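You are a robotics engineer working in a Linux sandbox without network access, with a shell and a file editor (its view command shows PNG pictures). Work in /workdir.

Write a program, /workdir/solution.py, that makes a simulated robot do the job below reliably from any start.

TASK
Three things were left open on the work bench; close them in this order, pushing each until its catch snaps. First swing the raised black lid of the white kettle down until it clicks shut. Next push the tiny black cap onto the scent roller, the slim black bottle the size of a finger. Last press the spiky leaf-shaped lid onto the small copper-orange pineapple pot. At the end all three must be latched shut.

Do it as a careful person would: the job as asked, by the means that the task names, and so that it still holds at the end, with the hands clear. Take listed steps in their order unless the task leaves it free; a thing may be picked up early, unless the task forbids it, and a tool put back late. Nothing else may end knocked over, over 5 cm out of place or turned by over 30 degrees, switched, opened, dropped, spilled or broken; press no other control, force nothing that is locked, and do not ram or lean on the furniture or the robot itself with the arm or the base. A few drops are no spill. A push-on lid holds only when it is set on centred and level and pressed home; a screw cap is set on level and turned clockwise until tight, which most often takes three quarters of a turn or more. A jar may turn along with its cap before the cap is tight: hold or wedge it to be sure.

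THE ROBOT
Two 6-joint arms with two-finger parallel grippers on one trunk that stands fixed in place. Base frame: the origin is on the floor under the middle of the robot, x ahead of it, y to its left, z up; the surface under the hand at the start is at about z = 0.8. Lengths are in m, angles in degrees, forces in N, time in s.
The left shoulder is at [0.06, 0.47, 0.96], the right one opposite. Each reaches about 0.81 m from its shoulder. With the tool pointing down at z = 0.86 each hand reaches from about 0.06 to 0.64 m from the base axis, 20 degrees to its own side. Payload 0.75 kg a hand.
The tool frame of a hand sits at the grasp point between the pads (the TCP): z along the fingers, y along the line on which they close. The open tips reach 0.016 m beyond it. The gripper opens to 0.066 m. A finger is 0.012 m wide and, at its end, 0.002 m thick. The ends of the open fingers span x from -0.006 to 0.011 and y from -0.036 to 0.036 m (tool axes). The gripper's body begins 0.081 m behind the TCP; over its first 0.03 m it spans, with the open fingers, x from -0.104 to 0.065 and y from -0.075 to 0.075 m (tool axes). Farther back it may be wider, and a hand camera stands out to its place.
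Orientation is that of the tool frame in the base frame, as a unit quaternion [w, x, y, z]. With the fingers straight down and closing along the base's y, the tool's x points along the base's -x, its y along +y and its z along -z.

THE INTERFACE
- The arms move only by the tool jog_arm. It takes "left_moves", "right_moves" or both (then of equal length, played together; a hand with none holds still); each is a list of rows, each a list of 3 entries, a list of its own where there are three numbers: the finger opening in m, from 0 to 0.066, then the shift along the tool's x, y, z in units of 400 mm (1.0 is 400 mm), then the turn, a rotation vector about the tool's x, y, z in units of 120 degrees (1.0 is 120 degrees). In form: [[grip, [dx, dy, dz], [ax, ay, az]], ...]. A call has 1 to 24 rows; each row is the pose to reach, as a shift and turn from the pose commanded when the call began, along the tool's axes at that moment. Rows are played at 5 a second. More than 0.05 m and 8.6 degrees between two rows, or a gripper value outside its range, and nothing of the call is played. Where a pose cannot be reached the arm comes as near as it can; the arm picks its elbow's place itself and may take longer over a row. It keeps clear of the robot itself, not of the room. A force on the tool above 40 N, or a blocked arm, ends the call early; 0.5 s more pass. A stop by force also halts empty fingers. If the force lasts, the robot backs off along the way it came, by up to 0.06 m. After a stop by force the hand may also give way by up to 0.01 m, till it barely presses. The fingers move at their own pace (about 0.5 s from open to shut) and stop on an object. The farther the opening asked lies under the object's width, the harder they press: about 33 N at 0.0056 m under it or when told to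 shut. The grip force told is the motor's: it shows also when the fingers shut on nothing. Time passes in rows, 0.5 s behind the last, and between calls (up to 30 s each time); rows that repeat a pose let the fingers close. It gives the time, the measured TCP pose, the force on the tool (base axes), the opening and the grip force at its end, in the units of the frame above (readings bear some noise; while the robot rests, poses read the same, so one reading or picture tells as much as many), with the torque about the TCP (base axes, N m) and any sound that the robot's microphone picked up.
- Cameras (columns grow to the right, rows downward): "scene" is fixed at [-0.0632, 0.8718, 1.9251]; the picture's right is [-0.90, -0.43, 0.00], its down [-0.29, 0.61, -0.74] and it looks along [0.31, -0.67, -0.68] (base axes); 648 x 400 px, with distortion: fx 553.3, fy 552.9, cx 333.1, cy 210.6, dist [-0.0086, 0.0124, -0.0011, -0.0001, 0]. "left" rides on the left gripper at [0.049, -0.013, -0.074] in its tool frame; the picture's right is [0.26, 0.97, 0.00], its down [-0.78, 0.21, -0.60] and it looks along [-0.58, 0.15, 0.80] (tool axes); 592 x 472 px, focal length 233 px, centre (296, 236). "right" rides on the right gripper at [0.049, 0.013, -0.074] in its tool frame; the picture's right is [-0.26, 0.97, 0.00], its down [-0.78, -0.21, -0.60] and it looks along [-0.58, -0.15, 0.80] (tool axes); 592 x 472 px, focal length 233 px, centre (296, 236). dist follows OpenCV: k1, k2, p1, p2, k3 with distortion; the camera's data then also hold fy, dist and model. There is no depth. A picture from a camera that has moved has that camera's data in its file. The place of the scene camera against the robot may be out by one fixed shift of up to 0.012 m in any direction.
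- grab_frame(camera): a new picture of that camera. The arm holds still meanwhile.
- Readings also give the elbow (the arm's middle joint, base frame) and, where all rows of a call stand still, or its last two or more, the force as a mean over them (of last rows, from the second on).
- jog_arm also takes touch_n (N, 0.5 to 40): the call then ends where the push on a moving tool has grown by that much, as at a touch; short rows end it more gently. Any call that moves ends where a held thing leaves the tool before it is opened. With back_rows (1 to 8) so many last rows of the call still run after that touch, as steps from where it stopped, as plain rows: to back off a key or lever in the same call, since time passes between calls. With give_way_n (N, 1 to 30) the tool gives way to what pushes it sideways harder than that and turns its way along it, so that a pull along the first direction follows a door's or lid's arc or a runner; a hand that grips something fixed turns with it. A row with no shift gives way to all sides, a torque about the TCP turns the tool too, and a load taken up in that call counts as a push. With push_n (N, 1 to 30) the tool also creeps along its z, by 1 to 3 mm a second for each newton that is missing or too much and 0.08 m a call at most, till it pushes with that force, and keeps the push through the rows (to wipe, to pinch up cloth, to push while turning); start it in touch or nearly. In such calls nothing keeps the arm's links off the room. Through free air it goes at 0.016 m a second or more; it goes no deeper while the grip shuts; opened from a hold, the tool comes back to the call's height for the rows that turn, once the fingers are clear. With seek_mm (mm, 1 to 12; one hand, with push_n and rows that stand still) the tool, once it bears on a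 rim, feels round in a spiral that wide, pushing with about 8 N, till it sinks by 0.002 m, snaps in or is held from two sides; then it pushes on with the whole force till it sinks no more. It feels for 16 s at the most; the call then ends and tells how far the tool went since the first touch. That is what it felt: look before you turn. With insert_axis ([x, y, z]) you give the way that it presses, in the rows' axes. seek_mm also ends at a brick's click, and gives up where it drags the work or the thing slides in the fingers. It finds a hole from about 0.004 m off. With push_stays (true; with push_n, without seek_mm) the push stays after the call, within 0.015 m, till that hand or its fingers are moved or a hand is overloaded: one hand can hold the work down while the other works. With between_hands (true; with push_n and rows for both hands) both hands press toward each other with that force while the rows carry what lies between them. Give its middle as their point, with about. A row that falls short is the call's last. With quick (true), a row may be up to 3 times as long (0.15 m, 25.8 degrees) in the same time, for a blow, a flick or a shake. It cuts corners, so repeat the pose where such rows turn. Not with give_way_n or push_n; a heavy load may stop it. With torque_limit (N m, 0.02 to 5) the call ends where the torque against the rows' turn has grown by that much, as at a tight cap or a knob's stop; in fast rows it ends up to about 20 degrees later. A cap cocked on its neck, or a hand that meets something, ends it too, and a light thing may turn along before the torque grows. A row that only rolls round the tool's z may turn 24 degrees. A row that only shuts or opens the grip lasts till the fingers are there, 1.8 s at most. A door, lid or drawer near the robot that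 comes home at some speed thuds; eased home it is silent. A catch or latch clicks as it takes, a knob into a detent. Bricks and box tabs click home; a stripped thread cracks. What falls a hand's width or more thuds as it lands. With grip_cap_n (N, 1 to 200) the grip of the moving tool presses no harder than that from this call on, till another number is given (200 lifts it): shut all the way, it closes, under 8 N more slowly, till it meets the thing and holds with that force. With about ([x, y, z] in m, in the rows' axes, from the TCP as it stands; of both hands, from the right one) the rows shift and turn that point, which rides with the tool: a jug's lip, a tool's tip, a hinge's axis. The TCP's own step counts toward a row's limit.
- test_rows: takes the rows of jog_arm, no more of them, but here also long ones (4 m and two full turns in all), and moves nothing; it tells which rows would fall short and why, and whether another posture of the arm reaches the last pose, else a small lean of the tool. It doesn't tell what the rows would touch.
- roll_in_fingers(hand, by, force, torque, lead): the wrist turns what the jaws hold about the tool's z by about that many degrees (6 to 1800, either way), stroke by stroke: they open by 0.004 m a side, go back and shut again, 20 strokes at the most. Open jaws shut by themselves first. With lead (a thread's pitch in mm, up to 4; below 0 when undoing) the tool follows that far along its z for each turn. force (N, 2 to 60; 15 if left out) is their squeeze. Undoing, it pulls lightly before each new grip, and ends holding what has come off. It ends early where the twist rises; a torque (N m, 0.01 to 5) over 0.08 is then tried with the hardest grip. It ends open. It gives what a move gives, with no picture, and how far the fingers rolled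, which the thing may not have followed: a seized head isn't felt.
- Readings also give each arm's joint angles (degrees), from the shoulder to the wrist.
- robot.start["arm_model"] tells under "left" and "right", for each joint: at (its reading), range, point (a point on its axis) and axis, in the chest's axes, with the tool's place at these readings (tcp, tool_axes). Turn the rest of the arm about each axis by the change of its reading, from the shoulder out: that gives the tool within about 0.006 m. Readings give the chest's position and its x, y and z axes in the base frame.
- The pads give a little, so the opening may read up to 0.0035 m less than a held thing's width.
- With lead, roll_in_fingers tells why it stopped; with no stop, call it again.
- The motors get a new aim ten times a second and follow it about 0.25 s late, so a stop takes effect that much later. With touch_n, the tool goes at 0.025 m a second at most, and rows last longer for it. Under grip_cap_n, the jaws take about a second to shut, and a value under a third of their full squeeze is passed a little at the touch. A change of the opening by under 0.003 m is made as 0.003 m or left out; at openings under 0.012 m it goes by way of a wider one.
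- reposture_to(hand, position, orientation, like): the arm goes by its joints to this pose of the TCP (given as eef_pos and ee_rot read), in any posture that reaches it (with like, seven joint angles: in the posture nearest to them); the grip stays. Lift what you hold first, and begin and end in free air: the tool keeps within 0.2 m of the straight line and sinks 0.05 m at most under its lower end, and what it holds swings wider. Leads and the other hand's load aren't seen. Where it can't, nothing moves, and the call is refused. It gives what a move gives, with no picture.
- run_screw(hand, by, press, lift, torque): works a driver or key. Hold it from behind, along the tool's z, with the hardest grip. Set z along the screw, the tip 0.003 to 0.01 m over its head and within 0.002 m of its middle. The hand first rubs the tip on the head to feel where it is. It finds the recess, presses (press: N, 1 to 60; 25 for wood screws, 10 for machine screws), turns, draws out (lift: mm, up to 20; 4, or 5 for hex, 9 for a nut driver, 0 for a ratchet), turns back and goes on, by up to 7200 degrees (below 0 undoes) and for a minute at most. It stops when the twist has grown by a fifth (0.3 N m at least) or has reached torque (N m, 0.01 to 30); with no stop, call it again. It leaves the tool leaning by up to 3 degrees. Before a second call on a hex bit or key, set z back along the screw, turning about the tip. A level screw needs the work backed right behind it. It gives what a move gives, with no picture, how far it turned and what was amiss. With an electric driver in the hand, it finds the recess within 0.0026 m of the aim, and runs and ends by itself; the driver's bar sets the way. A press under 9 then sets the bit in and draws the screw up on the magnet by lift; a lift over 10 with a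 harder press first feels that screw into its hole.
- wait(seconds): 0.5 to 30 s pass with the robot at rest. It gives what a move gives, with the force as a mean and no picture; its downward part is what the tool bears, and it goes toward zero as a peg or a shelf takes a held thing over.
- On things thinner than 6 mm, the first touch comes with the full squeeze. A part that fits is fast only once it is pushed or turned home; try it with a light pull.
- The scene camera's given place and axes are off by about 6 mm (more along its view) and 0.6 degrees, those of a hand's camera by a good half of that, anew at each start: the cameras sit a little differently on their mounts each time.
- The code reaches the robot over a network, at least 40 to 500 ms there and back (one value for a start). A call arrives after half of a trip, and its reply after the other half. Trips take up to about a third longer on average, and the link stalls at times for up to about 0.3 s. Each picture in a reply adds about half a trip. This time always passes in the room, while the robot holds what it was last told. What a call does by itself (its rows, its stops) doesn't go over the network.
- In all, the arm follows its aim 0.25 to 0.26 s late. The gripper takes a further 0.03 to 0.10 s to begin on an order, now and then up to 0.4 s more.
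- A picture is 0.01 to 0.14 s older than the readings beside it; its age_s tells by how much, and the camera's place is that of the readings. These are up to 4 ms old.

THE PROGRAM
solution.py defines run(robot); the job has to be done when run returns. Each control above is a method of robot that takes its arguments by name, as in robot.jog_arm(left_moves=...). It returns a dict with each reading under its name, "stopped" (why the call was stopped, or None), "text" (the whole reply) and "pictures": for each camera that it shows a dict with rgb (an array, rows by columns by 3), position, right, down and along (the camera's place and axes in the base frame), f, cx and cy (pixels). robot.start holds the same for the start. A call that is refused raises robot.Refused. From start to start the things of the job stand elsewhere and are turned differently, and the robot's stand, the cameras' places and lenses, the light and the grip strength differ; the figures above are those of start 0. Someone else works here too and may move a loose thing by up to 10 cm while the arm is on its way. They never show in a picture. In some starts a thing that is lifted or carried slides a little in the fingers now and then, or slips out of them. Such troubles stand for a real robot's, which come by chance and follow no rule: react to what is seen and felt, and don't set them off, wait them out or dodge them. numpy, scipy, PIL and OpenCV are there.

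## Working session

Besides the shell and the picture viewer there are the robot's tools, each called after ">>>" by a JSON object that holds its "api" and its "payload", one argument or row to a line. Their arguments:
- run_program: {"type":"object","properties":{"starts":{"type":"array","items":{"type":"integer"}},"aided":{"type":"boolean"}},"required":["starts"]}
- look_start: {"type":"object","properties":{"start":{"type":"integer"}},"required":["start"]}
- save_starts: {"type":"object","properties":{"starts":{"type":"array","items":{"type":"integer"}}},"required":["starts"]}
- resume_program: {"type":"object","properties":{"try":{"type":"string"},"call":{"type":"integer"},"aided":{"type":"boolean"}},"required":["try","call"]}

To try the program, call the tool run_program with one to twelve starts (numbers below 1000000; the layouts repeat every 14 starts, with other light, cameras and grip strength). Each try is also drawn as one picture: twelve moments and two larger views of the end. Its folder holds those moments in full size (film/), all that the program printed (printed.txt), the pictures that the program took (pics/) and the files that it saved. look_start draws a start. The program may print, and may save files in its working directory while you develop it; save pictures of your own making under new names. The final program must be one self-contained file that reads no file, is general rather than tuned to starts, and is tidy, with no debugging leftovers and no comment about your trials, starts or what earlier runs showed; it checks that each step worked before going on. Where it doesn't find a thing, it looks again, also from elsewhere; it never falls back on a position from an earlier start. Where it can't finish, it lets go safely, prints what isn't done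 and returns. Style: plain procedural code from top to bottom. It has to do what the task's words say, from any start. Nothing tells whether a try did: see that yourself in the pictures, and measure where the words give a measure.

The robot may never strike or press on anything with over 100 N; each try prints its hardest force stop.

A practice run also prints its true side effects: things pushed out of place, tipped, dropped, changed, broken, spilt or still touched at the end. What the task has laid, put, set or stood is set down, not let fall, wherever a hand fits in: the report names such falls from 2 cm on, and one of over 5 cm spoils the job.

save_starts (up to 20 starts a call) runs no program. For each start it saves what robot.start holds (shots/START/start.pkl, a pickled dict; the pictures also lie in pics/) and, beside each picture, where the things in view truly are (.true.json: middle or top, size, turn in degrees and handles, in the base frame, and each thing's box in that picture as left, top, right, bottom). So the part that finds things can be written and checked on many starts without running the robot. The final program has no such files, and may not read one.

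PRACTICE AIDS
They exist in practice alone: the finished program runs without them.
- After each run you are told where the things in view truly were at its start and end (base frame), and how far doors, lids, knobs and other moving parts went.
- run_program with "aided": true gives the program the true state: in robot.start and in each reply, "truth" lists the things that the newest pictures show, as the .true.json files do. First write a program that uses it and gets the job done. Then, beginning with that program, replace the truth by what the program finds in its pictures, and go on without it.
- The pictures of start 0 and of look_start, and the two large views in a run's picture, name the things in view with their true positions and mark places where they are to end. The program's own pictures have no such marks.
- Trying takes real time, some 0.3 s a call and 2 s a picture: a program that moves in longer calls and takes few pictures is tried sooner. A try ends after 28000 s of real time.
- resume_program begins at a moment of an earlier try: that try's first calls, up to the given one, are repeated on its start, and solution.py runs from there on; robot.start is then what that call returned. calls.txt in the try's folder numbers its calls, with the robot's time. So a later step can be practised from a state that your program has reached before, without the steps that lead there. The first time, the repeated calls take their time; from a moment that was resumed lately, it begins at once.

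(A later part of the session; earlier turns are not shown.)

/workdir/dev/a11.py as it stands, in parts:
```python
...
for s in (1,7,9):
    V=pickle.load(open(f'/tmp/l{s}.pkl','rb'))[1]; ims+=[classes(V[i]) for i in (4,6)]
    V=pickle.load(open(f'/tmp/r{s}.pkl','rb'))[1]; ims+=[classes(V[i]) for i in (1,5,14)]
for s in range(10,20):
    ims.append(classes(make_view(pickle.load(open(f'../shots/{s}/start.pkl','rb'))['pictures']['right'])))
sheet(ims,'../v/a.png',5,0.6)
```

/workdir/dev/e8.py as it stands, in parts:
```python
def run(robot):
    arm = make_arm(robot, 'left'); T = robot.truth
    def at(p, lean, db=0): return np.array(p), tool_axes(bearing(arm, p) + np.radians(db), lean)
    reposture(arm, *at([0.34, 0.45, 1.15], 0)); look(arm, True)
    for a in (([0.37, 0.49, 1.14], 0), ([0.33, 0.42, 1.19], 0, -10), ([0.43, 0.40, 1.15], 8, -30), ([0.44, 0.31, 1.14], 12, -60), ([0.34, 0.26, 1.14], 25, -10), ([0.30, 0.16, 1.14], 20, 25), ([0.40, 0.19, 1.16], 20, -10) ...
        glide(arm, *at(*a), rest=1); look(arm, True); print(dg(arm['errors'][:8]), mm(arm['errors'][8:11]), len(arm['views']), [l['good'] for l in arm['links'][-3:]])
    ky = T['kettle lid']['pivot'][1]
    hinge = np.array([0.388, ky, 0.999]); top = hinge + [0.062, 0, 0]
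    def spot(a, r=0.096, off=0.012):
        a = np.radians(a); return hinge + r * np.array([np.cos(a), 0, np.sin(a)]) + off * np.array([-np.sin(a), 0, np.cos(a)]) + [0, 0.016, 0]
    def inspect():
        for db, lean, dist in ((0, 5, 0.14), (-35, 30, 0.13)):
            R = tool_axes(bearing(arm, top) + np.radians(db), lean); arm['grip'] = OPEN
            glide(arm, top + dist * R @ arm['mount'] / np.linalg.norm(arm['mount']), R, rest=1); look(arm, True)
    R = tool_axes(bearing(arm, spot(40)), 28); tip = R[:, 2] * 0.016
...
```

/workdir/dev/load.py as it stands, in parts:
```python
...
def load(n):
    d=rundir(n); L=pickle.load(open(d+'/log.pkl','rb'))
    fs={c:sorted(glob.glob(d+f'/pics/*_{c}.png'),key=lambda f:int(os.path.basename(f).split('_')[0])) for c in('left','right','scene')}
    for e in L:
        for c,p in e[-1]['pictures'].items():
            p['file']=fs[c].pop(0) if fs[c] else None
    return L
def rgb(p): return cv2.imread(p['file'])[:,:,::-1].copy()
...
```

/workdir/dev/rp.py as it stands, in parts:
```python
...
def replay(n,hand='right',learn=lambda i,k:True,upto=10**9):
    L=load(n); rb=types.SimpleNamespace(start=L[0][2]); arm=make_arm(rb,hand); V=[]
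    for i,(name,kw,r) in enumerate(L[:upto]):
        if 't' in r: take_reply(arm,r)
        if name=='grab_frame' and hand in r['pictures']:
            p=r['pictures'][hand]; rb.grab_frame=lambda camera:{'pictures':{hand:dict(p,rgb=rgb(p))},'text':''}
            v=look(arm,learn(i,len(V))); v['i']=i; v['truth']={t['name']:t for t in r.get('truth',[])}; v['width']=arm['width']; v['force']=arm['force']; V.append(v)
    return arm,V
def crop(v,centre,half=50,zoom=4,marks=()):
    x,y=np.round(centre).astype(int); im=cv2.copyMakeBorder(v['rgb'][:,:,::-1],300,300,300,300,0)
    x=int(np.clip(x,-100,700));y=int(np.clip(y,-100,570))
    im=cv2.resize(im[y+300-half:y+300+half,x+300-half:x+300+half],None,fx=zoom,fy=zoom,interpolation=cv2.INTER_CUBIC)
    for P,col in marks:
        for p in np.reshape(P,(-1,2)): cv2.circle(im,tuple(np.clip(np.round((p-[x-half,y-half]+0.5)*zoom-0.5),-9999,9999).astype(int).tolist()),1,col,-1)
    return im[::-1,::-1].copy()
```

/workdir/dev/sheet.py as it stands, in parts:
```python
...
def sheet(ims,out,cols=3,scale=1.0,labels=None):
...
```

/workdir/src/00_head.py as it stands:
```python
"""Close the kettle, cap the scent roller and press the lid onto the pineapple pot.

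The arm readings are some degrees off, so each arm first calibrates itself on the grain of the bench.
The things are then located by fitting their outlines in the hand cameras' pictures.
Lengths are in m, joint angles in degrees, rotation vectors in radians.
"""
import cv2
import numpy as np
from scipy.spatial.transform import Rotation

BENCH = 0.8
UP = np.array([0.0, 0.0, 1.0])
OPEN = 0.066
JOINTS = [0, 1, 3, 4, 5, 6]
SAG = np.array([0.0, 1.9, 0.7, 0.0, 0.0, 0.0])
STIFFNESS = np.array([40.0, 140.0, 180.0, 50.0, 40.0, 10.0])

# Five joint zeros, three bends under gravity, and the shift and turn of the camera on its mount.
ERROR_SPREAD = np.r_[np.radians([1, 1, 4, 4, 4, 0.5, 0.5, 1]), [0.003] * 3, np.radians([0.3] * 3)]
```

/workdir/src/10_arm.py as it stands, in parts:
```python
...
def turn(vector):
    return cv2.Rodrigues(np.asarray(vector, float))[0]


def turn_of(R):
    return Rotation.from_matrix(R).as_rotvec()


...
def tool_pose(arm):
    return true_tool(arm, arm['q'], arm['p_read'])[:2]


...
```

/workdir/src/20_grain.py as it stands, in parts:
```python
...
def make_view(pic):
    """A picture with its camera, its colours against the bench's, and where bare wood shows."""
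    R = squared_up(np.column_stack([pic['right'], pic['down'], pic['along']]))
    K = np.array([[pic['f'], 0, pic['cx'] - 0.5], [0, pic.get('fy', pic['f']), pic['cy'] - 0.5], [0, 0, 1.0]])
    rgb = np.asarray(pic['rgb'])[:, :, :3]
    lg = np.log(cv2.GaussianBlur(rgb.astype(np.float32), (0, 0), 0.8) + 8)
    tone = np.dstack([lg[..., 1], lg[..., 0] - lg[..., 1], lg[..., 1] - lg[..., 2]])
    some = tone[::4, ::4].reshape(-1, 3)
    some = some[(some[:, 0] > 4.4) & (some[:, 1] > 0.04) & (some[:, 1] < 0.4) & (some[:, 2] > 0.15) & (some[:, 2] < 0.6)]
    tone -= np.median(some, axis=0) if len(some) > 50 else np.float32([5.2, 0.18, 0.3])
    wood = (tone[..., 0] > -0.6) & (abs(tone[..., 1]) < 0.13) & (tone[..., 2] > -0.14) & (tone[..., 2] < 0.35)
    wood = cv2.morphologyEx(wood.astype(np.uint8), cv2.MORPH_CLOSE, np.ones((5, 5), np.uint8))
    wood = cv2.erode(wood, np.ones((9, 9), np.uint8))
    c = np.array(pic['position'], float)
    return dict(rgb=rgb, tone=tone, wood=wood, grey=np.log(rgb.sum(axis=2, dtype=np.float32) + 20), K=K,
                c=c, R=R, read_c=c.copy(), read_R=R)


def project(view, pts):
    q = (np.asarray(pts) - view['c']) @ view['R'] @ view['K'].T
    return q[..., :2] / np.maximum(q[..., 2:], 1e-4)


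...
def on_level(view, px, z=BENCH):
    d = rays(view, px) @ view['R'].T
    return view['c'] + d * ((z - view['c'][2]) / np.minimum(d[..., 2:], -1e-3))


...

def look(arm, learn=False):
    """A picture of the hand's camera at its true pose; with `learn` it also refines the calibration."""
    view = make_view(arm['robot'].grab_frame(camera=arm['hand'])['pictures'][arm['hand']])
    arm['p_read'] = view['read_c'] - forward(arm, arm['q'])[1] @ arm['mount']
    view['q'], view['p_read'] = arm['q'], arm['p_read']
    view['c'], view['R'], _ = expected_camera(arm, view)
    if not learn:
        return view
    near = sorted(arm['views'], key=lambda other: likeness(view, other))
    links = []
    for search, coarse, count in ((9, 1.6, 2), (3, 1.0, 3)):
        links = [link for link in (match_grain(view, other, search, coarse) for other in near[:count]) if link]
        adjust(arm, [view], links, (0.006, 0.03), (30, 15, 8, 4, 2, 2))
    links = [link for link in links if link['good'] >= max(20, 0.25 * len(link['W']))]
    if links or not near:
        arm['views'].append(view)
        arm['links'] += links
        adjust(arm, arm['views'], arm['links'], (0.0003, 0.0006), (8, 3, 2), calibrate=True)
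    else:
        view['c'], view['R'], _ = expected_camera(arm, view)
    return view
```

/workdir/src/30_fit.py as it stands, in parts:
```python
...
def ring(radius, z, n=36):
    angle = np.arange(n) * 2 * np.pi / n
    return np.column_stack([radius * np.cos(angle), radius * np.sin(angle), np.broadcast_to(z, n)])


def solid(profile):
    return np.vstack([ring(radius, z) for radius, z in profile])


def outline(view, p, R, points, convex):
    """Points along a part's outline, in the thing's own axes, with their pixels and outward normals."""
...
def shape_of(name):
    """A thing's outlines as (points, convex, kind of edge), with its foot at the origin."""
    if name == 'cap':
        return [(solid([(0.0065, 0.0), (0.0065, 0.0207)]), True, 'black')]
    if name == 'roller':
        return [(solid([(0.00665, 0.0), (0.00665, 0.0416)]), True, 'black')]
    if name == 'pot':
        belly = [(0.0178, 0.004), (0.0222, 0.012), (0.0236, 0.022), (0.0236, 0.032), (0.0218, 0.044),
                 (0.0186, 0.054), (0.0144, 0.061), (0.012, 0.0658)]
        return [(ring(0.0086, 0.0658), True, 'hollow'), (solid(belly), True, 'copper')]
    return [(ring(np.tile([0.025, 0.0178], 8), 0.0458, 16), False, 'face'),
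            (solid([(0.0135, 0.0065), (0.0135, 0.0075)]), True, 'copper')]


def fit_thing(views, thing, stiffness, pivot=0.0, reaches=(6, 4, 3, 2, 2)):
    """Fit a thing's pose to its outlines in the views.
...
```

View /workdir/v/a.png

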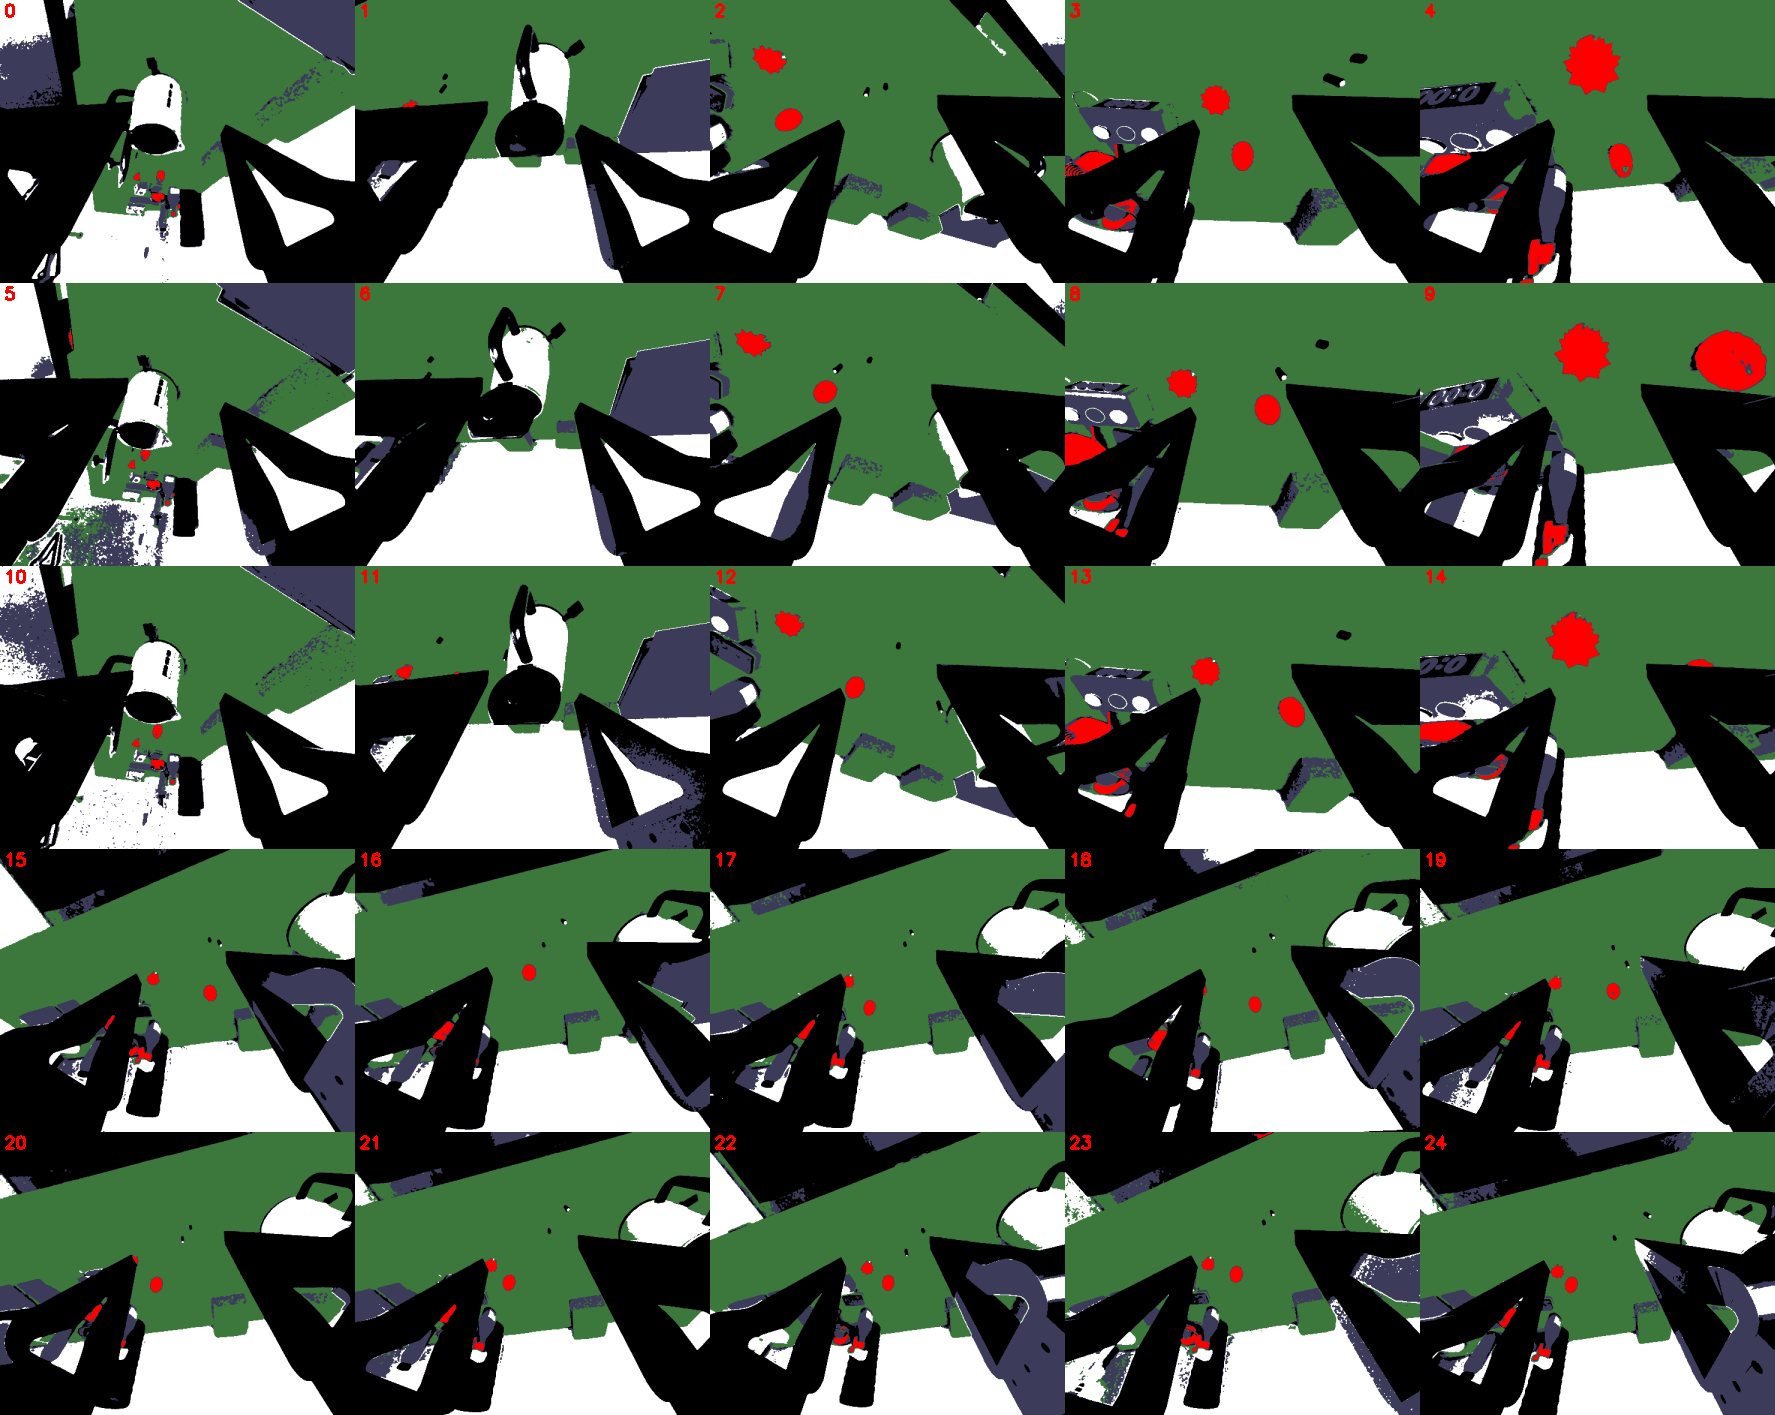

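```bash
cd /workdir; export OMP_NUM_THREADS=1
python - <<'E'
import re
p='src/00_head.py'; s=open(p).read()
s+='''
# Cross-sections of a finger in tool axes: z, least x, greatest x, thickness.
FINGER = [(0.017, -0.006, 0.011, 0.004), (-0.014, -0.011, 0.019, 0.011), (-0.044, -0.016, 0.027, 0.018),
          (-0.053, -0.018, 0.034, 0.04), (-0.066, -0.018, 0.034, 0.04)]

# Radius against height above the foot.
PROFILE = dict(cap=[(0.0065, 0.0), (0.0065, 0.0207)],
               roller=[(0.00665, 0.0), (0.00665, 0.0416)],
               lid=[(0.0085, 0.0), (0.0135, 0.007), (0.0215, 0.0458)],
               pot=[(0.0178, 0.004), (0.0222, 0.012), (0.0236, 0.022), (0.0236, 0.032), (0.0218, 0.044),
                    (0.0186, 0.054), (0.0144, 0.061), (0.012, 0.0658)],
               kettle=[(0.076, 0.03), (0.074, 0.07), (0.07, 0.11), (0.066, 0.15), (0.061, 0.188)])
COLOUR = dict(cap='black', roller='black', lid='copper', pot='copper')
HINGE = np.array([-0.062, 0.0, 0.199])
'''
open(p,'w').write(s)
p='src/20_grain.py'; s=open(p).read()
s=s.replace('''    c = np.array(pic['position'], float)
    return dict(rgb=rgb, tone=tone, wood=wood, grey=np.log(rgb.sum(axis=2, dtype=np.float32) + 20), K=K,
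                c=c, R=R, read_c=c.copy(), read_R=R)
''','''    black = (tone[..., 0] < -0.7) & (tone[..., 1] < 0.2)
    white = (tone[..., 0] > -0.6) & (abs(tone[..., 1] + 0.1) < 0.12) & (abs(tone[..., 2] + 0.29) < 0.16)
    c = np.array(pic['position'], float)
    return dict(rgb=rgb, tone=tone, grey=np.log(rgb.sum(axis=2, dtype=np.float32) + 20), wood=wood, black=black,
                white=white, copper=tone[..., 1] > 0.25, K=K, c=c, R=R, read_c=c.copy(), read_R=R)
''')
s=s.replace('''def look(arm, learn=False):''','''def covered(view, points):
    """The pixels that the convex hull of the points covers."""
    mask = np.zeros(view['black'].shape, np.uint8)
    corners = np.round(np.clip(project(view, points), -1e4, 1e4) * 16).astype(np.int32)
    return cv2.fillConvexPoly(mask, cv2.convexHull(corners), 1, shift=4).astype(bool)


def finger_corners(side, opening):
    return np.array([[(x, side * (opening / 2 + y), z) for x in (low, high) for y in (0, thick)]
                     for z, low, high, thick in FINGER])


def behind_fingers(arm, view):
    p, R = tool_pose(arm)
    corners = [p + finger_corners(side, arm['width']) @ R.T for side in (-1, 1)]
    mask = np.any([covered(view, finger[k:k + 2].reshape(-1, 3)) for finger in corners for k in range(len(FINGER) - 1)], axis=0)
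    return cv2.dilate(mask.astype(np.uint8), np.ones((7, 7), np.uint8)).astype(bool)


def look(arm, learn=False):''')
s=s.replace('''    if not learn:
''','''    view['hidden'] = behind_fingers(arm, view)
    if not learn:
''')
open(p,'w').write(s)
p='src/30_fit.py'; s=open(p).read()
a=s.index("    if name == 'cap':"); b=s.index("    return [(ring(np.tile")
s=s[:a]+'''    if name in ('cap', 'roller'):
        return [(solid(PROFILE[name]), True, 'black')]
    if name == 'pot':
        return [(ring(0.0086, 0.0658), True, 'hollow'), (solid(PROFILE[name]), True, 'copper')]
    if name == 'kettle lid':
        disc = solid([(0.06, -0.001), (0.06, 0.002), (0.04, 0.008)]) - HINGE * [1, 0, 0]
        return [(np.minimum(disc, [0.104, 1, 1]), True, 'black')]
'''+s[b:]
open(p,'w').write(s)
E
cat > src/40_find.py <<'E'


# ---------------------------------------------------------------- finding things

def overlap(view, thing):
    """How well a thing's silhouette agrees with its colour's patch, and what share of it is in sight."""
    points = thing['p'] + solid(PROFILE[thing['name']]) @ thing['R'].T
    area = cv2.contourArea(cv2.convexHull(project(view, points).astype(np.float32)))
    middle = points.mean(axis=0)
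    inside = covered(view, points) & ~view['hidden']
    patch = covered(view, middle + 1.8 * (points - middle)) & ~view['hidden'] & view[COLOUR[thing['name']]]
    return (inside & patch).sum() / max((inside | patch).sum(), 1), min(inside.sum() / max(area, 1), 1)


def agreement(views, thing):
    share, in_sight = np.transpose([overlap(view, thing) for view in views])
    return share @ in_sight ** 2 / (np.sum(in_sight ** 2) + 0.1)


def patches(view, colour):
    """Middles of the patches of a colour that lie on bare wood."""
    count, labels, stats, middles = cv2.connectedComponentsWithStats((view[colour] & ~view['hidden']).astype(np.uint8))
    found = []
    for (x, y, w, h, area), middle in zip(stats[1:], middles[1:]):
        around = np.s_[max(y - 14, 0):y + h + 14, max(x - 14, 0):x + w + 14]
        if area > 25 and view['wood'][around].sum() > 0.25 * (labels[around] == 0).sum():
            found.append(middle)
    return found


def spot(views, name):
    """Where the views show a small thing standing on the bench, or None."""
    best = None
    alike = [other for other in COLOUR if COLOUR[other] == COLOUR[name]]
    for view in views:
        for middle in patches(view, COLOUR[name]):
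            guesses = []
            for other in alike:
                foot = on_level(view, middle, BENCH + PROFILE[other][-1][1] * (0.7 if other == 'lid' else 0.5))
                guesses.append(dict(name=other, p=np.r_[foot[:2], BENCH], R=np.eye(3)))
            if max(overlap(view, guess)[0] for guess in guesses) < 0.45:
                continue
            guess = max((dict(guess, score=agreement(views, guess)) for guess in guesses), key=lambda g: g['score'])
            if guess['name'] == name and guess['score'] > (best['score'] if best else 0.45):
                best = guess
    return best


def hinged(foot, yaw, angle):
    """The kettle's lid, with its hinge as its origin."""
    R = turn(UP * yaw)
    return dict(name='kettle lid', p=foot + R @ HINGE, R=R @ turn([0, -np.radians(angle), 0]))


def kettle_state(lid):
    """The kettle's foot, the heading of its spout, and how many degrees its lid stands open."""
    yaw = np.arctan2(-lid['R'][0, 1], lid['R'][1, 1])
    return lid['p'] - turn(UP * yaw) @ HINGE, yaw, np.degrees(np.arctan2(lid['R'][2, 0], lid['R'][2, 2]))


def support(views, maps, points):
    """The mean value that each row of points meets in the views' maps."""
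    total = count = 0
    for view, image in zip(views, maps):
        px = np.clip(project(view, points), -9, 9999).astype(np.float32)
        total = total + cv2.remap(image * ~view['hidden'], px[..., 0], px[..., 1], cv2.INTER_LINEAR).sum(axis=1)
        count = count + cv2.remap(np.float32(~view['hidden']), px[..., 0], px[..., 1], cv2.INTER_LINEAR).sum(axis=1)
    return total / np.maximum(count, 0.5 * len(views) * points.shape[1])


def spot_kettle(views):
    """The kettle's lid as the views show it, or None: first the white body, then the black handle and lid."""
    whites = [cv2.GaussianBlur(np.float32(2 * view['white'] + 1.4 * view['black'] - 1), (0, 0), 2) for view in views]
    blacks = [cv2.GaussianBlur(np.float32(2 * view['black'] - 1), (0, 0), 2) for view in views]
    body = np.vstack([ring(radius - 0.003, z, 16) for radius, z in PROFILE['kettle']])
    handle = np.array([(-0.08, 0, 0.178), (-0.1, 0, 0.178), (-0.12, 0, 0.165), (-0.127, 0, 0.14),
                       (-0.126, 0, 0.11), (-0.124, 0, 0.08), (-0.115, 0, 0.055), (-0.095, 0, 0.045)] * 2)
    disc = np.minimum(ring(0.055, 0.002, 16) - HINGE * [1, 0, 0], 0.1)
    feet = np.mgrid[0.3:0.7:0.015, -0.15:0.75:0.015, BENCH:BENCH:1j].reshape(3, -1).T
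    states = np.array([(*feet[np.argmax(support(views, whites, feet[:, None] + body))][:2], yaw, angle)
                       for yaw in np.radians(np.arange(0, 360, 10)) for angle in (2, 40, 80)])
    spread, chance = np.array([0.012, 0.012, 0.15, 6.0]), np.random.default_rng(0)
    for _ in range(8):
        feet = np.column_stack([states[:, :2], np.full(len(states), BENCH)])
        lids = [hinged(foot, yaw, angle) for foot, (yaw, angle) in zip(feet, states[:, 2:])]
        dark = np.array([np.vstack([foot + handle @ turn(UP * yaw).T, lid['p'] + disc @ lid['R'].T])
                         for foot, yaw, lid in zip(feet, states[:, 2], lids)])
        score = (support(views, whites, feet[:, None] + body) + support(views, blacks, dark)) / 2
        order = np.argsort(-score)
        states = np.vstack([states[order[:5]], states[chance.choice(order[:5], 150)] + chance.normal(size=(150, 4)) * spread])
        spread = spread * 0.7
    across = lids[order[0]]['R'][:, 1]
    stiffness = np.diag(1 / np.square([0.001, 0.001, 0.0001, 0.02, 0.02, 0.01]))
    stiffness[3:, 3:] += 1e8 * np.outer(np.cross(across, UP), np.cross(across, UP))
    lid = fit_thing(views, lids[order[0]], stiffness)
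    lid['dev'] = (score.max(), kettle_state(lids[order[0]]))
    return lid if score.max() > 0.55 and lid['seen'][0] > 0.2 else None
E
cd dev; cat > a12.py <<'E'
from rp import *
ims=[]
for s in (1,7,9):
    arm,V=replay((11,s),'left',lambda i,k:k<8 or k in (10,11,15,16)); del arm['robot']; pickle.dump((arm,V),open(f'/tmp/l{s}.pkl','wb'))
    for idx in ((3,4,5,6,7),(5,),(7,),(10,),(15,),(11,),(16,),(10,11),(15,16)):
        t=time.time(); l=spot_kettle([V[i] for i in idx])
        if l is None: print(idx,None); continue
        f=lambda k:(k[0]*1000,round(np.degrees(k[1]),1),round(k[2],1))
        print(s,idx,*f(kettle_state(l)),l['seen'],'| raw',round(l['dev'][0],2),*f(l['dev'][1]),round(time.time()-t,2))
        if s==9 and len(idx)!=2:
            v=V[idx[-1]]; w=dict(v,rgb=np.where(v['hidden'][...,None],v['rgb']//2+np.uint8([60,0,0]),v['rgb']))
            ims.append(crop(w,project(v,l['p']+l['R'][:,0]*.055),90,2.5,[(outline(v,l['p'],l['R'],*shape_of('kettle lid')[0][:2])[1][::2],(0,255,0))]))
    arm,V=replay((11,s),'right'); del arm['robot']; pickle.dump((arm,V),open(f'/tmp/r{s}.pkl','wb'))
    for n in COLOUR:
        t=time.time(); g=spot(V[:7],n); print(n,g and (g['p']*1000,round(g['score'],2)),round(time.time()-t,2))
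sheet(ims,'../v/a.png',4)
E
python a12.py
```

```text
(3, 4, 5, 6, 7) None
1 (5,) [450.81 122.64 800.  ] -6.2 -8.8 [0.31] | raw 0.85 [451.6 123.3 800. ] -6.0 -9.6 0.91
(7,) None
1 (10,) [460.76 127.86 800.01] -3.0 -4.6 [0.36] | raw 0.7 [460.21 126.87 800.  ] -3.3 -6.5 0.9
1 (15,) [452.6  130.98 800.01] 0.9 -7.5 [0.4] | raw 0.72 [456.06 129.93 800.  ] 0.5 -10.3 0.92
(11,) None
(16,) None
1 (10, 11) [449.95 132.07 799.99] -1.8 -0.3 [0.41] | raw 0.65 [448.83 132.62 800.  ] -1.6 -2.9 1.29
1 (15, 16) [450.91 131.44 799.98] 0.5 -1.9 [0.51] | raw 0.67 [454.44 129.07 800.  ] -0.1 -5.0 1.29
cap (array([ 398.63, -168.93,  800.  ]), np.float64(0.78)) 0.21
roller (array([ 429.42, -200.83,  800.  ]), np.float64(0.57)) 0.2
lid (array([ 471.53, -390.66,  800.  ]), np.float64(0.78)) 0.11
pot (array([ 592.7 , -337.45,  800.  ]), np.float64(0.91)) 0.11
(3, 4, 5, 6, 7) None
(5,) None
(7,) None
7 (10,) [455.42  80.17 800.02] -1.9 -5.9 [0.32] | raw 0.59 [454.74  81.01 800.  ] -1.8 -8.9 0.63
7 (15,) [455.82  80.74 800.01] -1.6 -8.2 [0.3] | raw 0.64 [455.36  81.86 800.  ] -1.4 -10.8 0.61
(11,) None
(16,) None
(10, 11) None
(15, 16) None
cap (array([ 401.22, -222.77,  800.  ]), np.float64(0.69)) 0.25
roller (array([ 447.29, -280.62,  800.  ]), np.float64(0.61)) 0.24
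lid (array([ 472.39, -446.83,  800.  ]), np.float64(0.75)) 0.11
pot (array([ 512.24, -293.6 ,  800.  ]), np.float64(0.89)) 0.11
9 (3, 4, 5, 6, 7) [437.26 126.36 800.04] -0.7 84.3 [0.22] | raw 0.77 [438.73 124.93 800.  ] -3.0 86.8 2.68
(5,) None
(7,) None
9 (10,) [445.9  121.11 800.01] -3.1 -4.3 [0.34] | raw 0.7 [445.83 121.4  800.  ] -3.2 -5.7 0.5
9 (15,) [445.69 121.87 800.01] -2.5 -6.6 [0.32] | raw 0.69 [445.22 120.98 800.  ] -2.8 -8.3 0.48
9 (11,) [433.35 124.93 800.02] -2.4 -1.3 [0.45] | raw 0.73 [431.98 127.04 800.  ] -1.9 -2.4 0.48
(16,) None
9 (10, 11) [434.16 124.33 800.03] 2.8 -1.5 [0.42] | raw 0.68 [431.94 125.1  800.  ] 3.0 -4.0 0.98
9 (15, 16) [434.29 124.64 800.01] 3.7 -1.5 [0.5] | raw 0.69 [431.92 126.11 800.  ] 4.1 -4.0 0.98
cap (array([ 413.9 , -184.12,  800.  ]), np.float64(0.7)) 0.17
roller None 0.18
lid (array([ 480.13, -409.24,  800.  ]), np.float64(0.76)) 0.09
pot (array([ 557.13, -236.48,  800.  ]), np.float64(0.91)) 0.08
```

View /workdir/v/a.png

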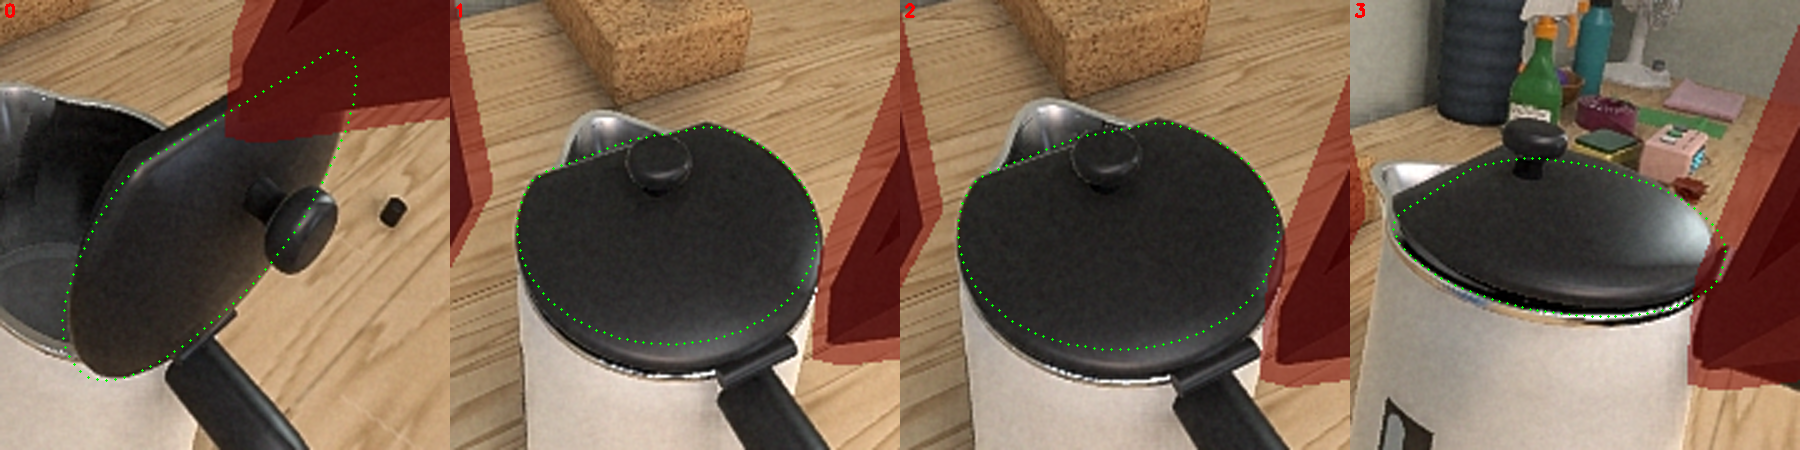

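```bash
cd /workdir/dev; export OMP_NUM_THREADS=1
cat > a13.py <<'E'
from rp import *
from scipy.optimize import minimize
D={s:pickle.load(open(f'/tmp/l{s}.pkl','rb'))[1] for s in (1,7,9)}
ANG={3:82,4:82,5:82,6:82,7:82,10:2.9,11:2.9,15:0,16:0}
for V in D.values():
    for i in ANG:
        v=V[i]; v['W']=np.float32((2*v['white']-1)*~v['hidden']); v['B']=np.float32((2*v['black']-1)*~v['hidden'])
H=np.array([(-0.06, 0, 0.178), (-0.1, 0, 0.178), (-0.12, 0, 0.165), (-0.127, 0, 0.14),(-0.124, 0, 0.08), (-0.115, 0, 0.055), (-0.095, 0, 0.045),(-0.076,0,0.045)])
def fill(m,v,P,val): cv2.fillConvexPoly(m,cv2.convexHull(np.round(np.clip(project(v,P),-1e4,1e4)*16).astype(np.int32)),val,shift=4)
def render(v,foot,yaw,ang,S):
    r,cut,z0,z1,dome,cx,rb,rm,rt,zb,zt,hw=S*1e-3
    m=np.zeros(v['black'].shape,np.uint8); l=hinged(foot,yaw,ang); R=turn(UP*yaw)
    h=foot+H@R.T; front=(v['c']-foot)@R[:,0]<-0.03
    def handle(): cv2.polylines(m,[np.round(project(v,h)*16).astype(np.int32)],False,2,int(round(hw*233/((h.mean(0)-v['c'])@v['R'][:,2]))),shift=4)
    if not front: handle()
    fill(m,v,foot+solid([(rb,zb),(rm,0.1),(rt,zt)]),1); fill(m,v,foot+ring(rt-0.001,zt+0.002),2)
    if front: handle()
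    fill(m,v,l['p']+np.minimum(solid([(r,z0),(r,z1),(0.03,dome)])+[cx,0,0],[cut,1,1])@l['R'].T,2)
    fill(m,v,l['p']+(solid([(0.01,0.021),(0.01,0.027)])+[0.075,0,0])@l['R'].T,2)
    return m
def sc(v,*a):
    m=render(v,*a); return v['W'][m==1].sum()+v['B'][m==2].sum()
P={1:[451,131,0],7:[450,80,0],9:[434,125,-2]}
S=np.array([60,104,-1,2,10,62,78,71,60,12,196,20.])
for it in range(2):
    for s in P:
        r=minimize(lambda x:-sum(sc(D[s][i],np.r_[x[:2]*1e-3,.8],np.radians(x[2]),a,S) for i,a in ANG.items()),P[s],method='Nelder-Mead',options=dict(initial_simplex=np.array(P[s])+np.vstack([np.zeros(3),np.eye(3)*3]),maxfev=70)); P[s]=r.x; print(s,r.x,r.fun)
    f=lambda S:sum(sc(D[s][i],np.r_[x[:2]*1e-3,.8],np.radians(x[2]),a,S) for s,x in P.items() for i,a in ANG.items())
    b=f(S)
    for step in (2,1,0.5):
        for k in range(len(S)):
            for d in (step,-step):
                while True:
                    T=S.copy(); T[k]+=d; c=f(T)
                    if c<=b: break
                    S,b=T,c
    print(S,b)
ims=[]
for i,a in list(ANG.items())[1:]:
    v=D[7][i]; x=P[7]; m=render(v,np.r_[x[:2]*1e-3,.8],np.radians(x[2]),a,S); im=v['rgb'].copy(); im[cv2.dilate(m,np.ones((2,2),np.uint8))!=cv2.erode(m,np.ones((2,2),np.uint8))]=(0,255,0)
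    ims.append(crop(dict(v,rgb=im),project(v,np.r_[x[:2]*1e-3,.98]),130,1.7))
sheet(ims,'../v/a.png',4)
E
time python a13.py
```

```text
1 [449.69 131.07  -0.92] -137422.0
7 [441.51  83.17  -1.59] -113330.0
9 [434.72 124.06  -2.21] -146668.0
[ 58.  102.   -4.5  -1.5   3.5  62.5  78.   69.5  56.5  13.5 192.   19.5] 409082.0
1 [449.19 131.45  -0.89] -142041.0
7 [441.15  83.9   -1.58] -117881.0
9 [435.03 124.63  -2.03] -150031.0
[ 57.5 102.   -4.5  -0.5   1.5  62.5  78.   69.5  56.5  14.5 193.   19.5] 410161.0
real	0m5.280s
user	0m4.940s
sys	0m0.312s
```

View /workdir/v/a.png

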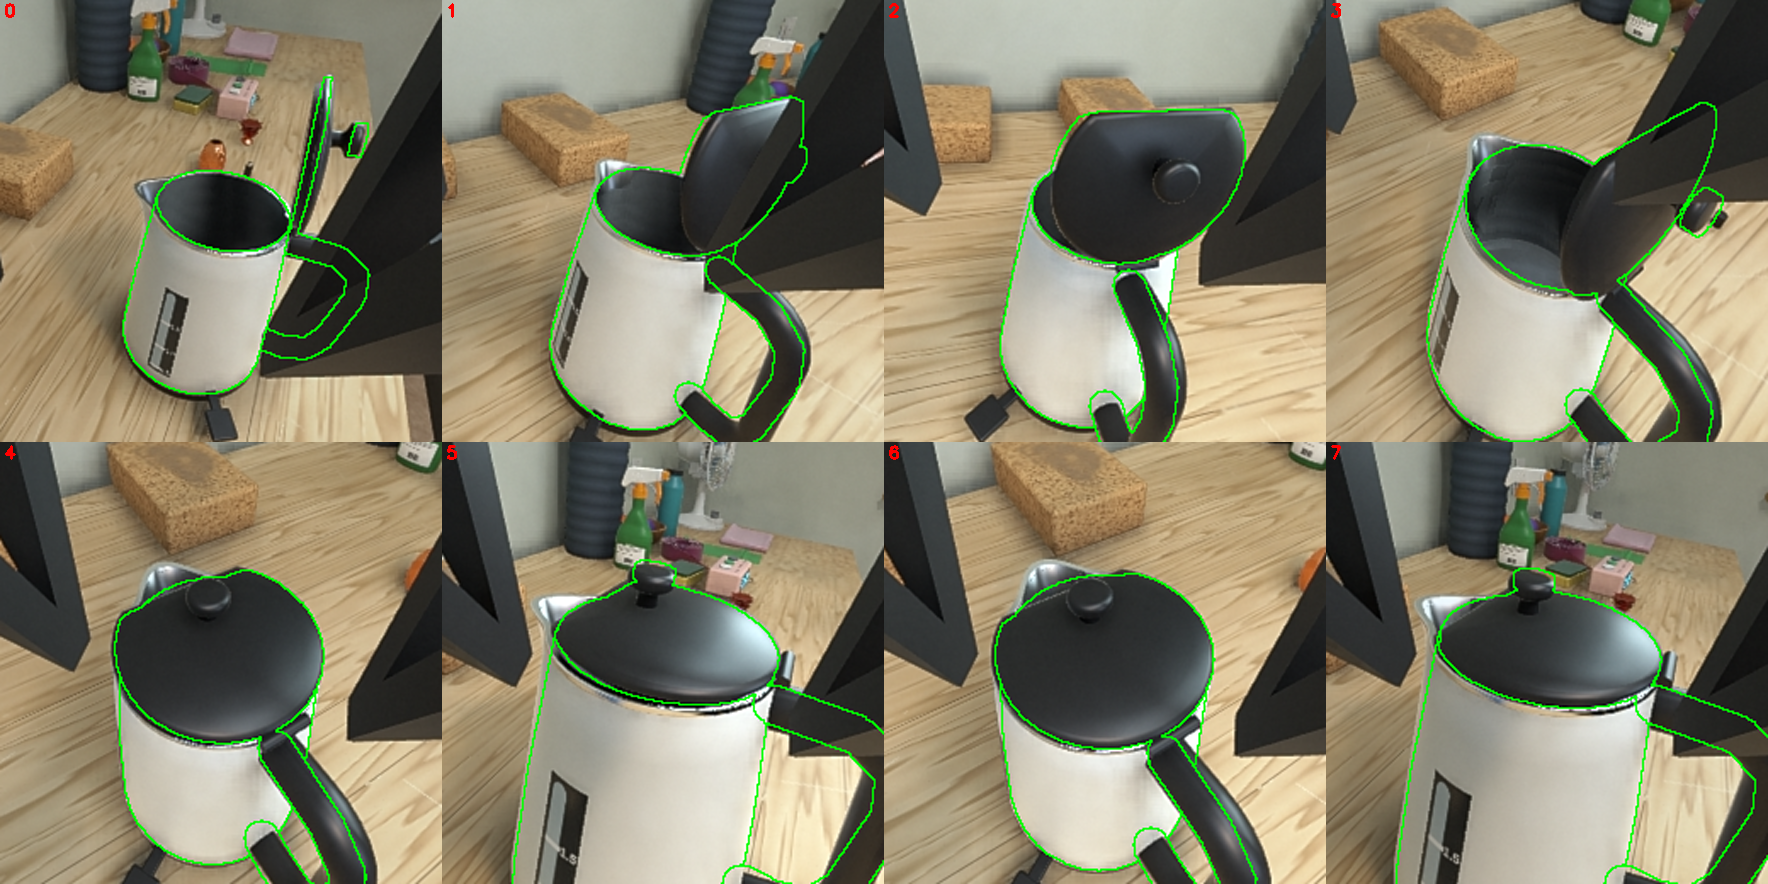

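```bash
cd /workdir; export OMP_NUM_THREADS=1
python - <<'E'
p='src/00_head.py'; s=open(p).read()
s=s.replace("kettle=[(0.076, 0.03), (0.074, 0.07), (0.07, 0.11), (0.066, 0.15), (0.061, 0.188)])","kettle=[(0.078, 0.0145), (0.074, 0.055), (0.0695, 0.1), (0.063, 0.145), (0.0565, 0.193)])")
s=s.replace("from scipy.spatial","from scipy.optimize import minimize\nfrom scipy.spatial")
s=s.replace("HINGE = np.array([-0.062, 0.0, 0.199])\n","""
# The kettle's hinge and handle, from its foot, with x toward the spout.
HINGE = np.array([-0.062, 0.0, 0.199])
HANDLE = np.array([(-0.06, 0, 0.178), (-0.1, 0, 0.178), (-0.12, 0, 0.165), (-0.127, 0, 0.14),
                   (-0.124, 0, 0.08), (-0.115, 0, 0.055), (-0.095, 0, 0.044), (-0.08, 0, 0.044)])
""")
open(p,'w').write(s)
p='src/30_fit.py'; s=open(p).read()
a=s.index("    if name == 'kettle lid':"); b=s.index("    return [(ring(np.tile")
open(p,'w').write(s[:a]+s[b:])
p='src/40_find.py'; s=open(p).read()
s=s[:s.index("def hinged(")]+'''def spot_kettle_body(views):
    """The kettle at the place where the views show most of a white body of its shape, or None."""
    feet = np.mgrid[0.3:0.7:0.008, -0.15:0.75:0.008, BENCH:BENCH:1j].reshape(3, -1).T
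    body = np.vstack([ring(radius, z, 12) for radius, z in PROFILE['kettle']])
    votes = count = 0
    for view in views:
        px = np.clip(project(view, feet[:, None] + body), -9, 9999).astype(np.float32)
        worth = np.float32((2 * view['white'] + 1.2 * view['black'] - 1) * ~view['hidden'])
        votes = votes + cv2.remap(worth, px, None, cv2.INTER_LINEAR).sum(axis=1)
        count = count + cv2.remap(np.float32(~view['hidden']), px, None, cv2.INTER_LINEAR).sum(axis=1)
    score = votes / (count + 0.3 * len(body))
    return dict(name='kettle', p=feet[np.argmax(score)], R=np.eye(3), dev=score.max()) if score.max() > 0.25 else None


def on_lid(kettle, points, angle):
    """Where points that ride on the kettle's lid lie when it stands open by `angle` degrees."""
    return kettle['p'] + (np.asarray(points) @ turn([0, -np.radians(angle), 0]).T + HINGE) @ kettle['R'].T


def kettle_misfit(state, views):
    """Pixels that speak against a kettle at x, y (mm), heading and lid angle (degrees), less those for it."""
    kettle = kettle_at(state)
    disc = np.minimum(solid([(0.0575, -0.0045), (0.0575, -0.0005), (0.03, 0.004)]) + [0.0625, 0, 0], 0.102)
    knob = solid([(0.01, 0.021), (0.01, 0.026)]) + [0.075, 0, 0]
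    dark_parts = [on_lid(kettle, disc, state[3]), on_lid(kettle, knob, state[3]), kettle['p'] + ring(0.055, 0.195)]
    handle = kettle['p'] + HANDLE @ kettle['R'].T
    wrong = count = 0
    for view in views:
        body = covered(view, kettle['p'] + solid(PROFILE['kettle']))
        width = int(0.02 * view['K'][0, 0] / np.linalg.norm(handle.mean(axis=0) - view['c'])) + 1
        line = np.int32(np.clip(project(view, handle), -1e3, 1e3) * 16)
        black = cv2.polylines(np.zeros(body.shape, np.uint8), [line], False, 1, width, shift=4).view(bool)
        if (view['c'] - kettle['p']) @ kettle['R'][:, 0] > -0.03:
            black &= ~body
        for part in dark_parts:
            black |= covered(view, part)
        for region, colour in ((black, 'black'), (body & ~black, 'white')):
            count += np.count_nonzero(region & ~view['hidden'])
            wrong += np.count_nonzero(region & ~view['hidden'] & ~view[colour])
    return 2 * wrong - count, count


def kettle_at(state):
    return dict(name='kettle', p=np.r_[state[:2] / 1000, BENCH], R=turn(UP * np.radians(state[2])), angle=state[3])


def spot_kettle(views):
    """The kettle with the angle of its lid, or None."""
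    body = spot_kettle_body(views)
    if body is None:
        return None
    states = [np.r_[body['p'][:2] * 1000, heading, angle] for heading in range(0, 360, 15) for angle in (2, 40, 80)]
    state = min(states, key=lambda state: kettle_misfit(state, views)[0])
    for step in (8, 3):
        options = dict(initial_simplex=state + np.eye(5, 4) * step, maxfev=90)
        state = minimize(lambda state: kettle_misfit(state, views)[0], state, method='Nelder-Mead', options=options).x
    misfit, count = kettle_misfit(state, views)
    return dict(kettle_at(state), dev=(body['p'] * 1000, body['dev'], misfit / count, count)) if misfit < -0.6 * count - 1000 else None
'''
open(p,'w').write(s)
p='src/20_grain.py'; s=open(p).read()
s=s.replace("1, shift=4).astype(bool)","1, shift=4).view(bool)")
open(p,'w').write(s)
E
cd dev; cat > a12.py <<'E'
from rp import *
ims=[]
for s in (1,7,9):
    arm,V=pickle.load(open(f'/tmp/l{s}.pkl','rb'))
    for idx in ((3,4,5,6,7),(5,),(7,),(10,),(15,),(11,),(16,),(10,11),(15,16)):
        t=time.time(); l=spot_kettle([V[i] for i in idx])
        if l is None: print(idx,None); continue
        print(s,idx,l['p'][:2]*1000,np.degrees(turn_of(l['R'])[2]).round(1),l['angle'].round(1),np.hstack(l['dev']),round(time.time()-t,2))
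    arm,V=pickle.load(open(f'/tmp/r{s}.pkl','rb'))
    print(spot_kettle_body(V[:7]))
sheet([np.where(v['hidden'][...,None],v['rgb']//2+np.uint8([60,0,0]),v['rgb'])[:,:,::-1] for v in V[:8]],'../v/a.png',4,0.8)
E
python a12.py
```

```text
1 (3, 4, 5, 6, 7) [448.58 131.29] -1.3 81.1 [  452.     130.     800.       0.57    -0.84 75977.  ] 0.63
1 (5,) [448.53 130.85] -2.6 86.6 [  452.     130.     800.       0.61    -0.87 17451.  ] 0.15
1 (7,) [448.74 131.54] -1.8 81.5 [  452.     130.     800.       0.4     -0.82 21179.  ] 0.15
1 (10,) [449.43 132.44] -0.1 3.8 [  452.     130.     800.       0.37    -0.83 18100.  ] 0.15
1 (15,) [449.88 132.21] -0.4 0.6 [  452.     130.     800.       0.38    -0.85 19558.  ] 0.15
1 (11,) [448.87 132.05] -2.0 1.6 [  452.     114.     800.       0.6     -0.81 30117.  ] 0.15
1 (16,) [449.18 131.55] -2.6 0.6 [  452.     122.     800.       0.58    -0.81 29861.  ] 0.15
1 (10, 11) [449.22 132.24] -1.0 3.5 [  452.     130.     800.       0.47    -0.81 48311.  ] 0.28
1 (15, 16) [449.47 132.04] -1.5 1.1 [  452.     130.     800.       0.49    -0.82 49494.  ] 0.26
{'name': 'kettle', 'p': array([0.36, 0.15, 0.8 ]), 'R': array([[1., 0., 0.],
       [0., 1., 0.],
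       [0., 0., 1.]]), 'dev': np.float32(0.347747)}
7 (3, 4, 5, 6, 7) [440.38  82.88] -2.2 80.4 [  444.      74.     800.       0.45    -0.77 66265.  ] 0.65
7 (5,) [441.3   82.77] 90.1 88.7 [  452.      66.     800.       0.47    -0.69 14198.  ] 0.15
7 (7,) [442.87  82.98] -2.5 82.7 [  444.      74.     800.       0.36    -0.76 18677.  ] 0.15
7 (10,) [441.82  85.83] -0.6 3.9 [  444.     82.    800.      0.3    -0.7 19610. ] 0.14
7 (15,) [441.78  85.83] -0.8 1.6 [  444.      82.     800.       0.31    -0.73 20661.  ] 0.14
7 (11,) [441.72  81.46] -4.4 -2.3 [  444.      58.     800.       0.54    -0.65 31657.  ] 0.15
7 (16,) [441.6   81.48] -4.3 -2.5 [  444.      66.     800.       0.57    -0.66 31352.  ] 0.14
7 (10, 11) [441.61  83.51] -2.2 -0.8 [  444.      74.     800.       0.45    -0.65 51301.  ] 0.25
7 (15, 16) [441.57  84.76] -1.4 0.2 [  444.      82.     800.       0.43    -0.67 52692.  ] 0.25
{'name': 'kettle', 'p': array([0.46, 0.11, 0.8 ]), 'R': array([[1., 0., 0.],
       [0., 1., 0.],
       [0., 0., 1.]]), 'dev': np.float32(0.4241334)}
9 (3, 4, 5, 6, 7) [434.91 125.08] -1.9 81.6 [  436.     122.     800.       0.52    -0.87 79759.  ] 0.57
9 (5,) [434.38 124.29] -2.9 85.3 [  444.     114.     800.       0.56    -0.9  18242.  ] 0.14
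(7,) None
9 (10,) [434.08 125.91] -0.9 4.8 [  436.     122.     800.       0.36    -0.82 19412.  ] 0.14
9 (15,) [435.08 125.94] -0.9 1.3 [  444.     122.     800.       0.35    -0.84 20788.  ] 0.14
9 (11,) [434.97 125.01] -2.8 1.4 [  436.     106.     800.       0.54    -0.79 30972.  ] 0.14
9 (16,) [435.15 125.26] -1.9 0.7 [  436.     122.     800.       0.58    -0.79 30703.  ] 0.14
9 (10, 11) [434.7 125.8] -1.6 3.9 [  436.     122.     800.       0.5     -0.79 50592.  ] 0.25
9 (15, 16) [434.93 125.5 ] -1.5 1.0 [  436.     122.     800.       0.53    -0.81 51463.  ] 0.24
{'name': 'kettle', 'p': array([0.5 , 0.18, 0.8 ]), 'R': array([[1., 0., 0.],
       [0., 1., 0.],
       [0., 0., 1.]]), 'dev': np.float32(0.25708178)}
```

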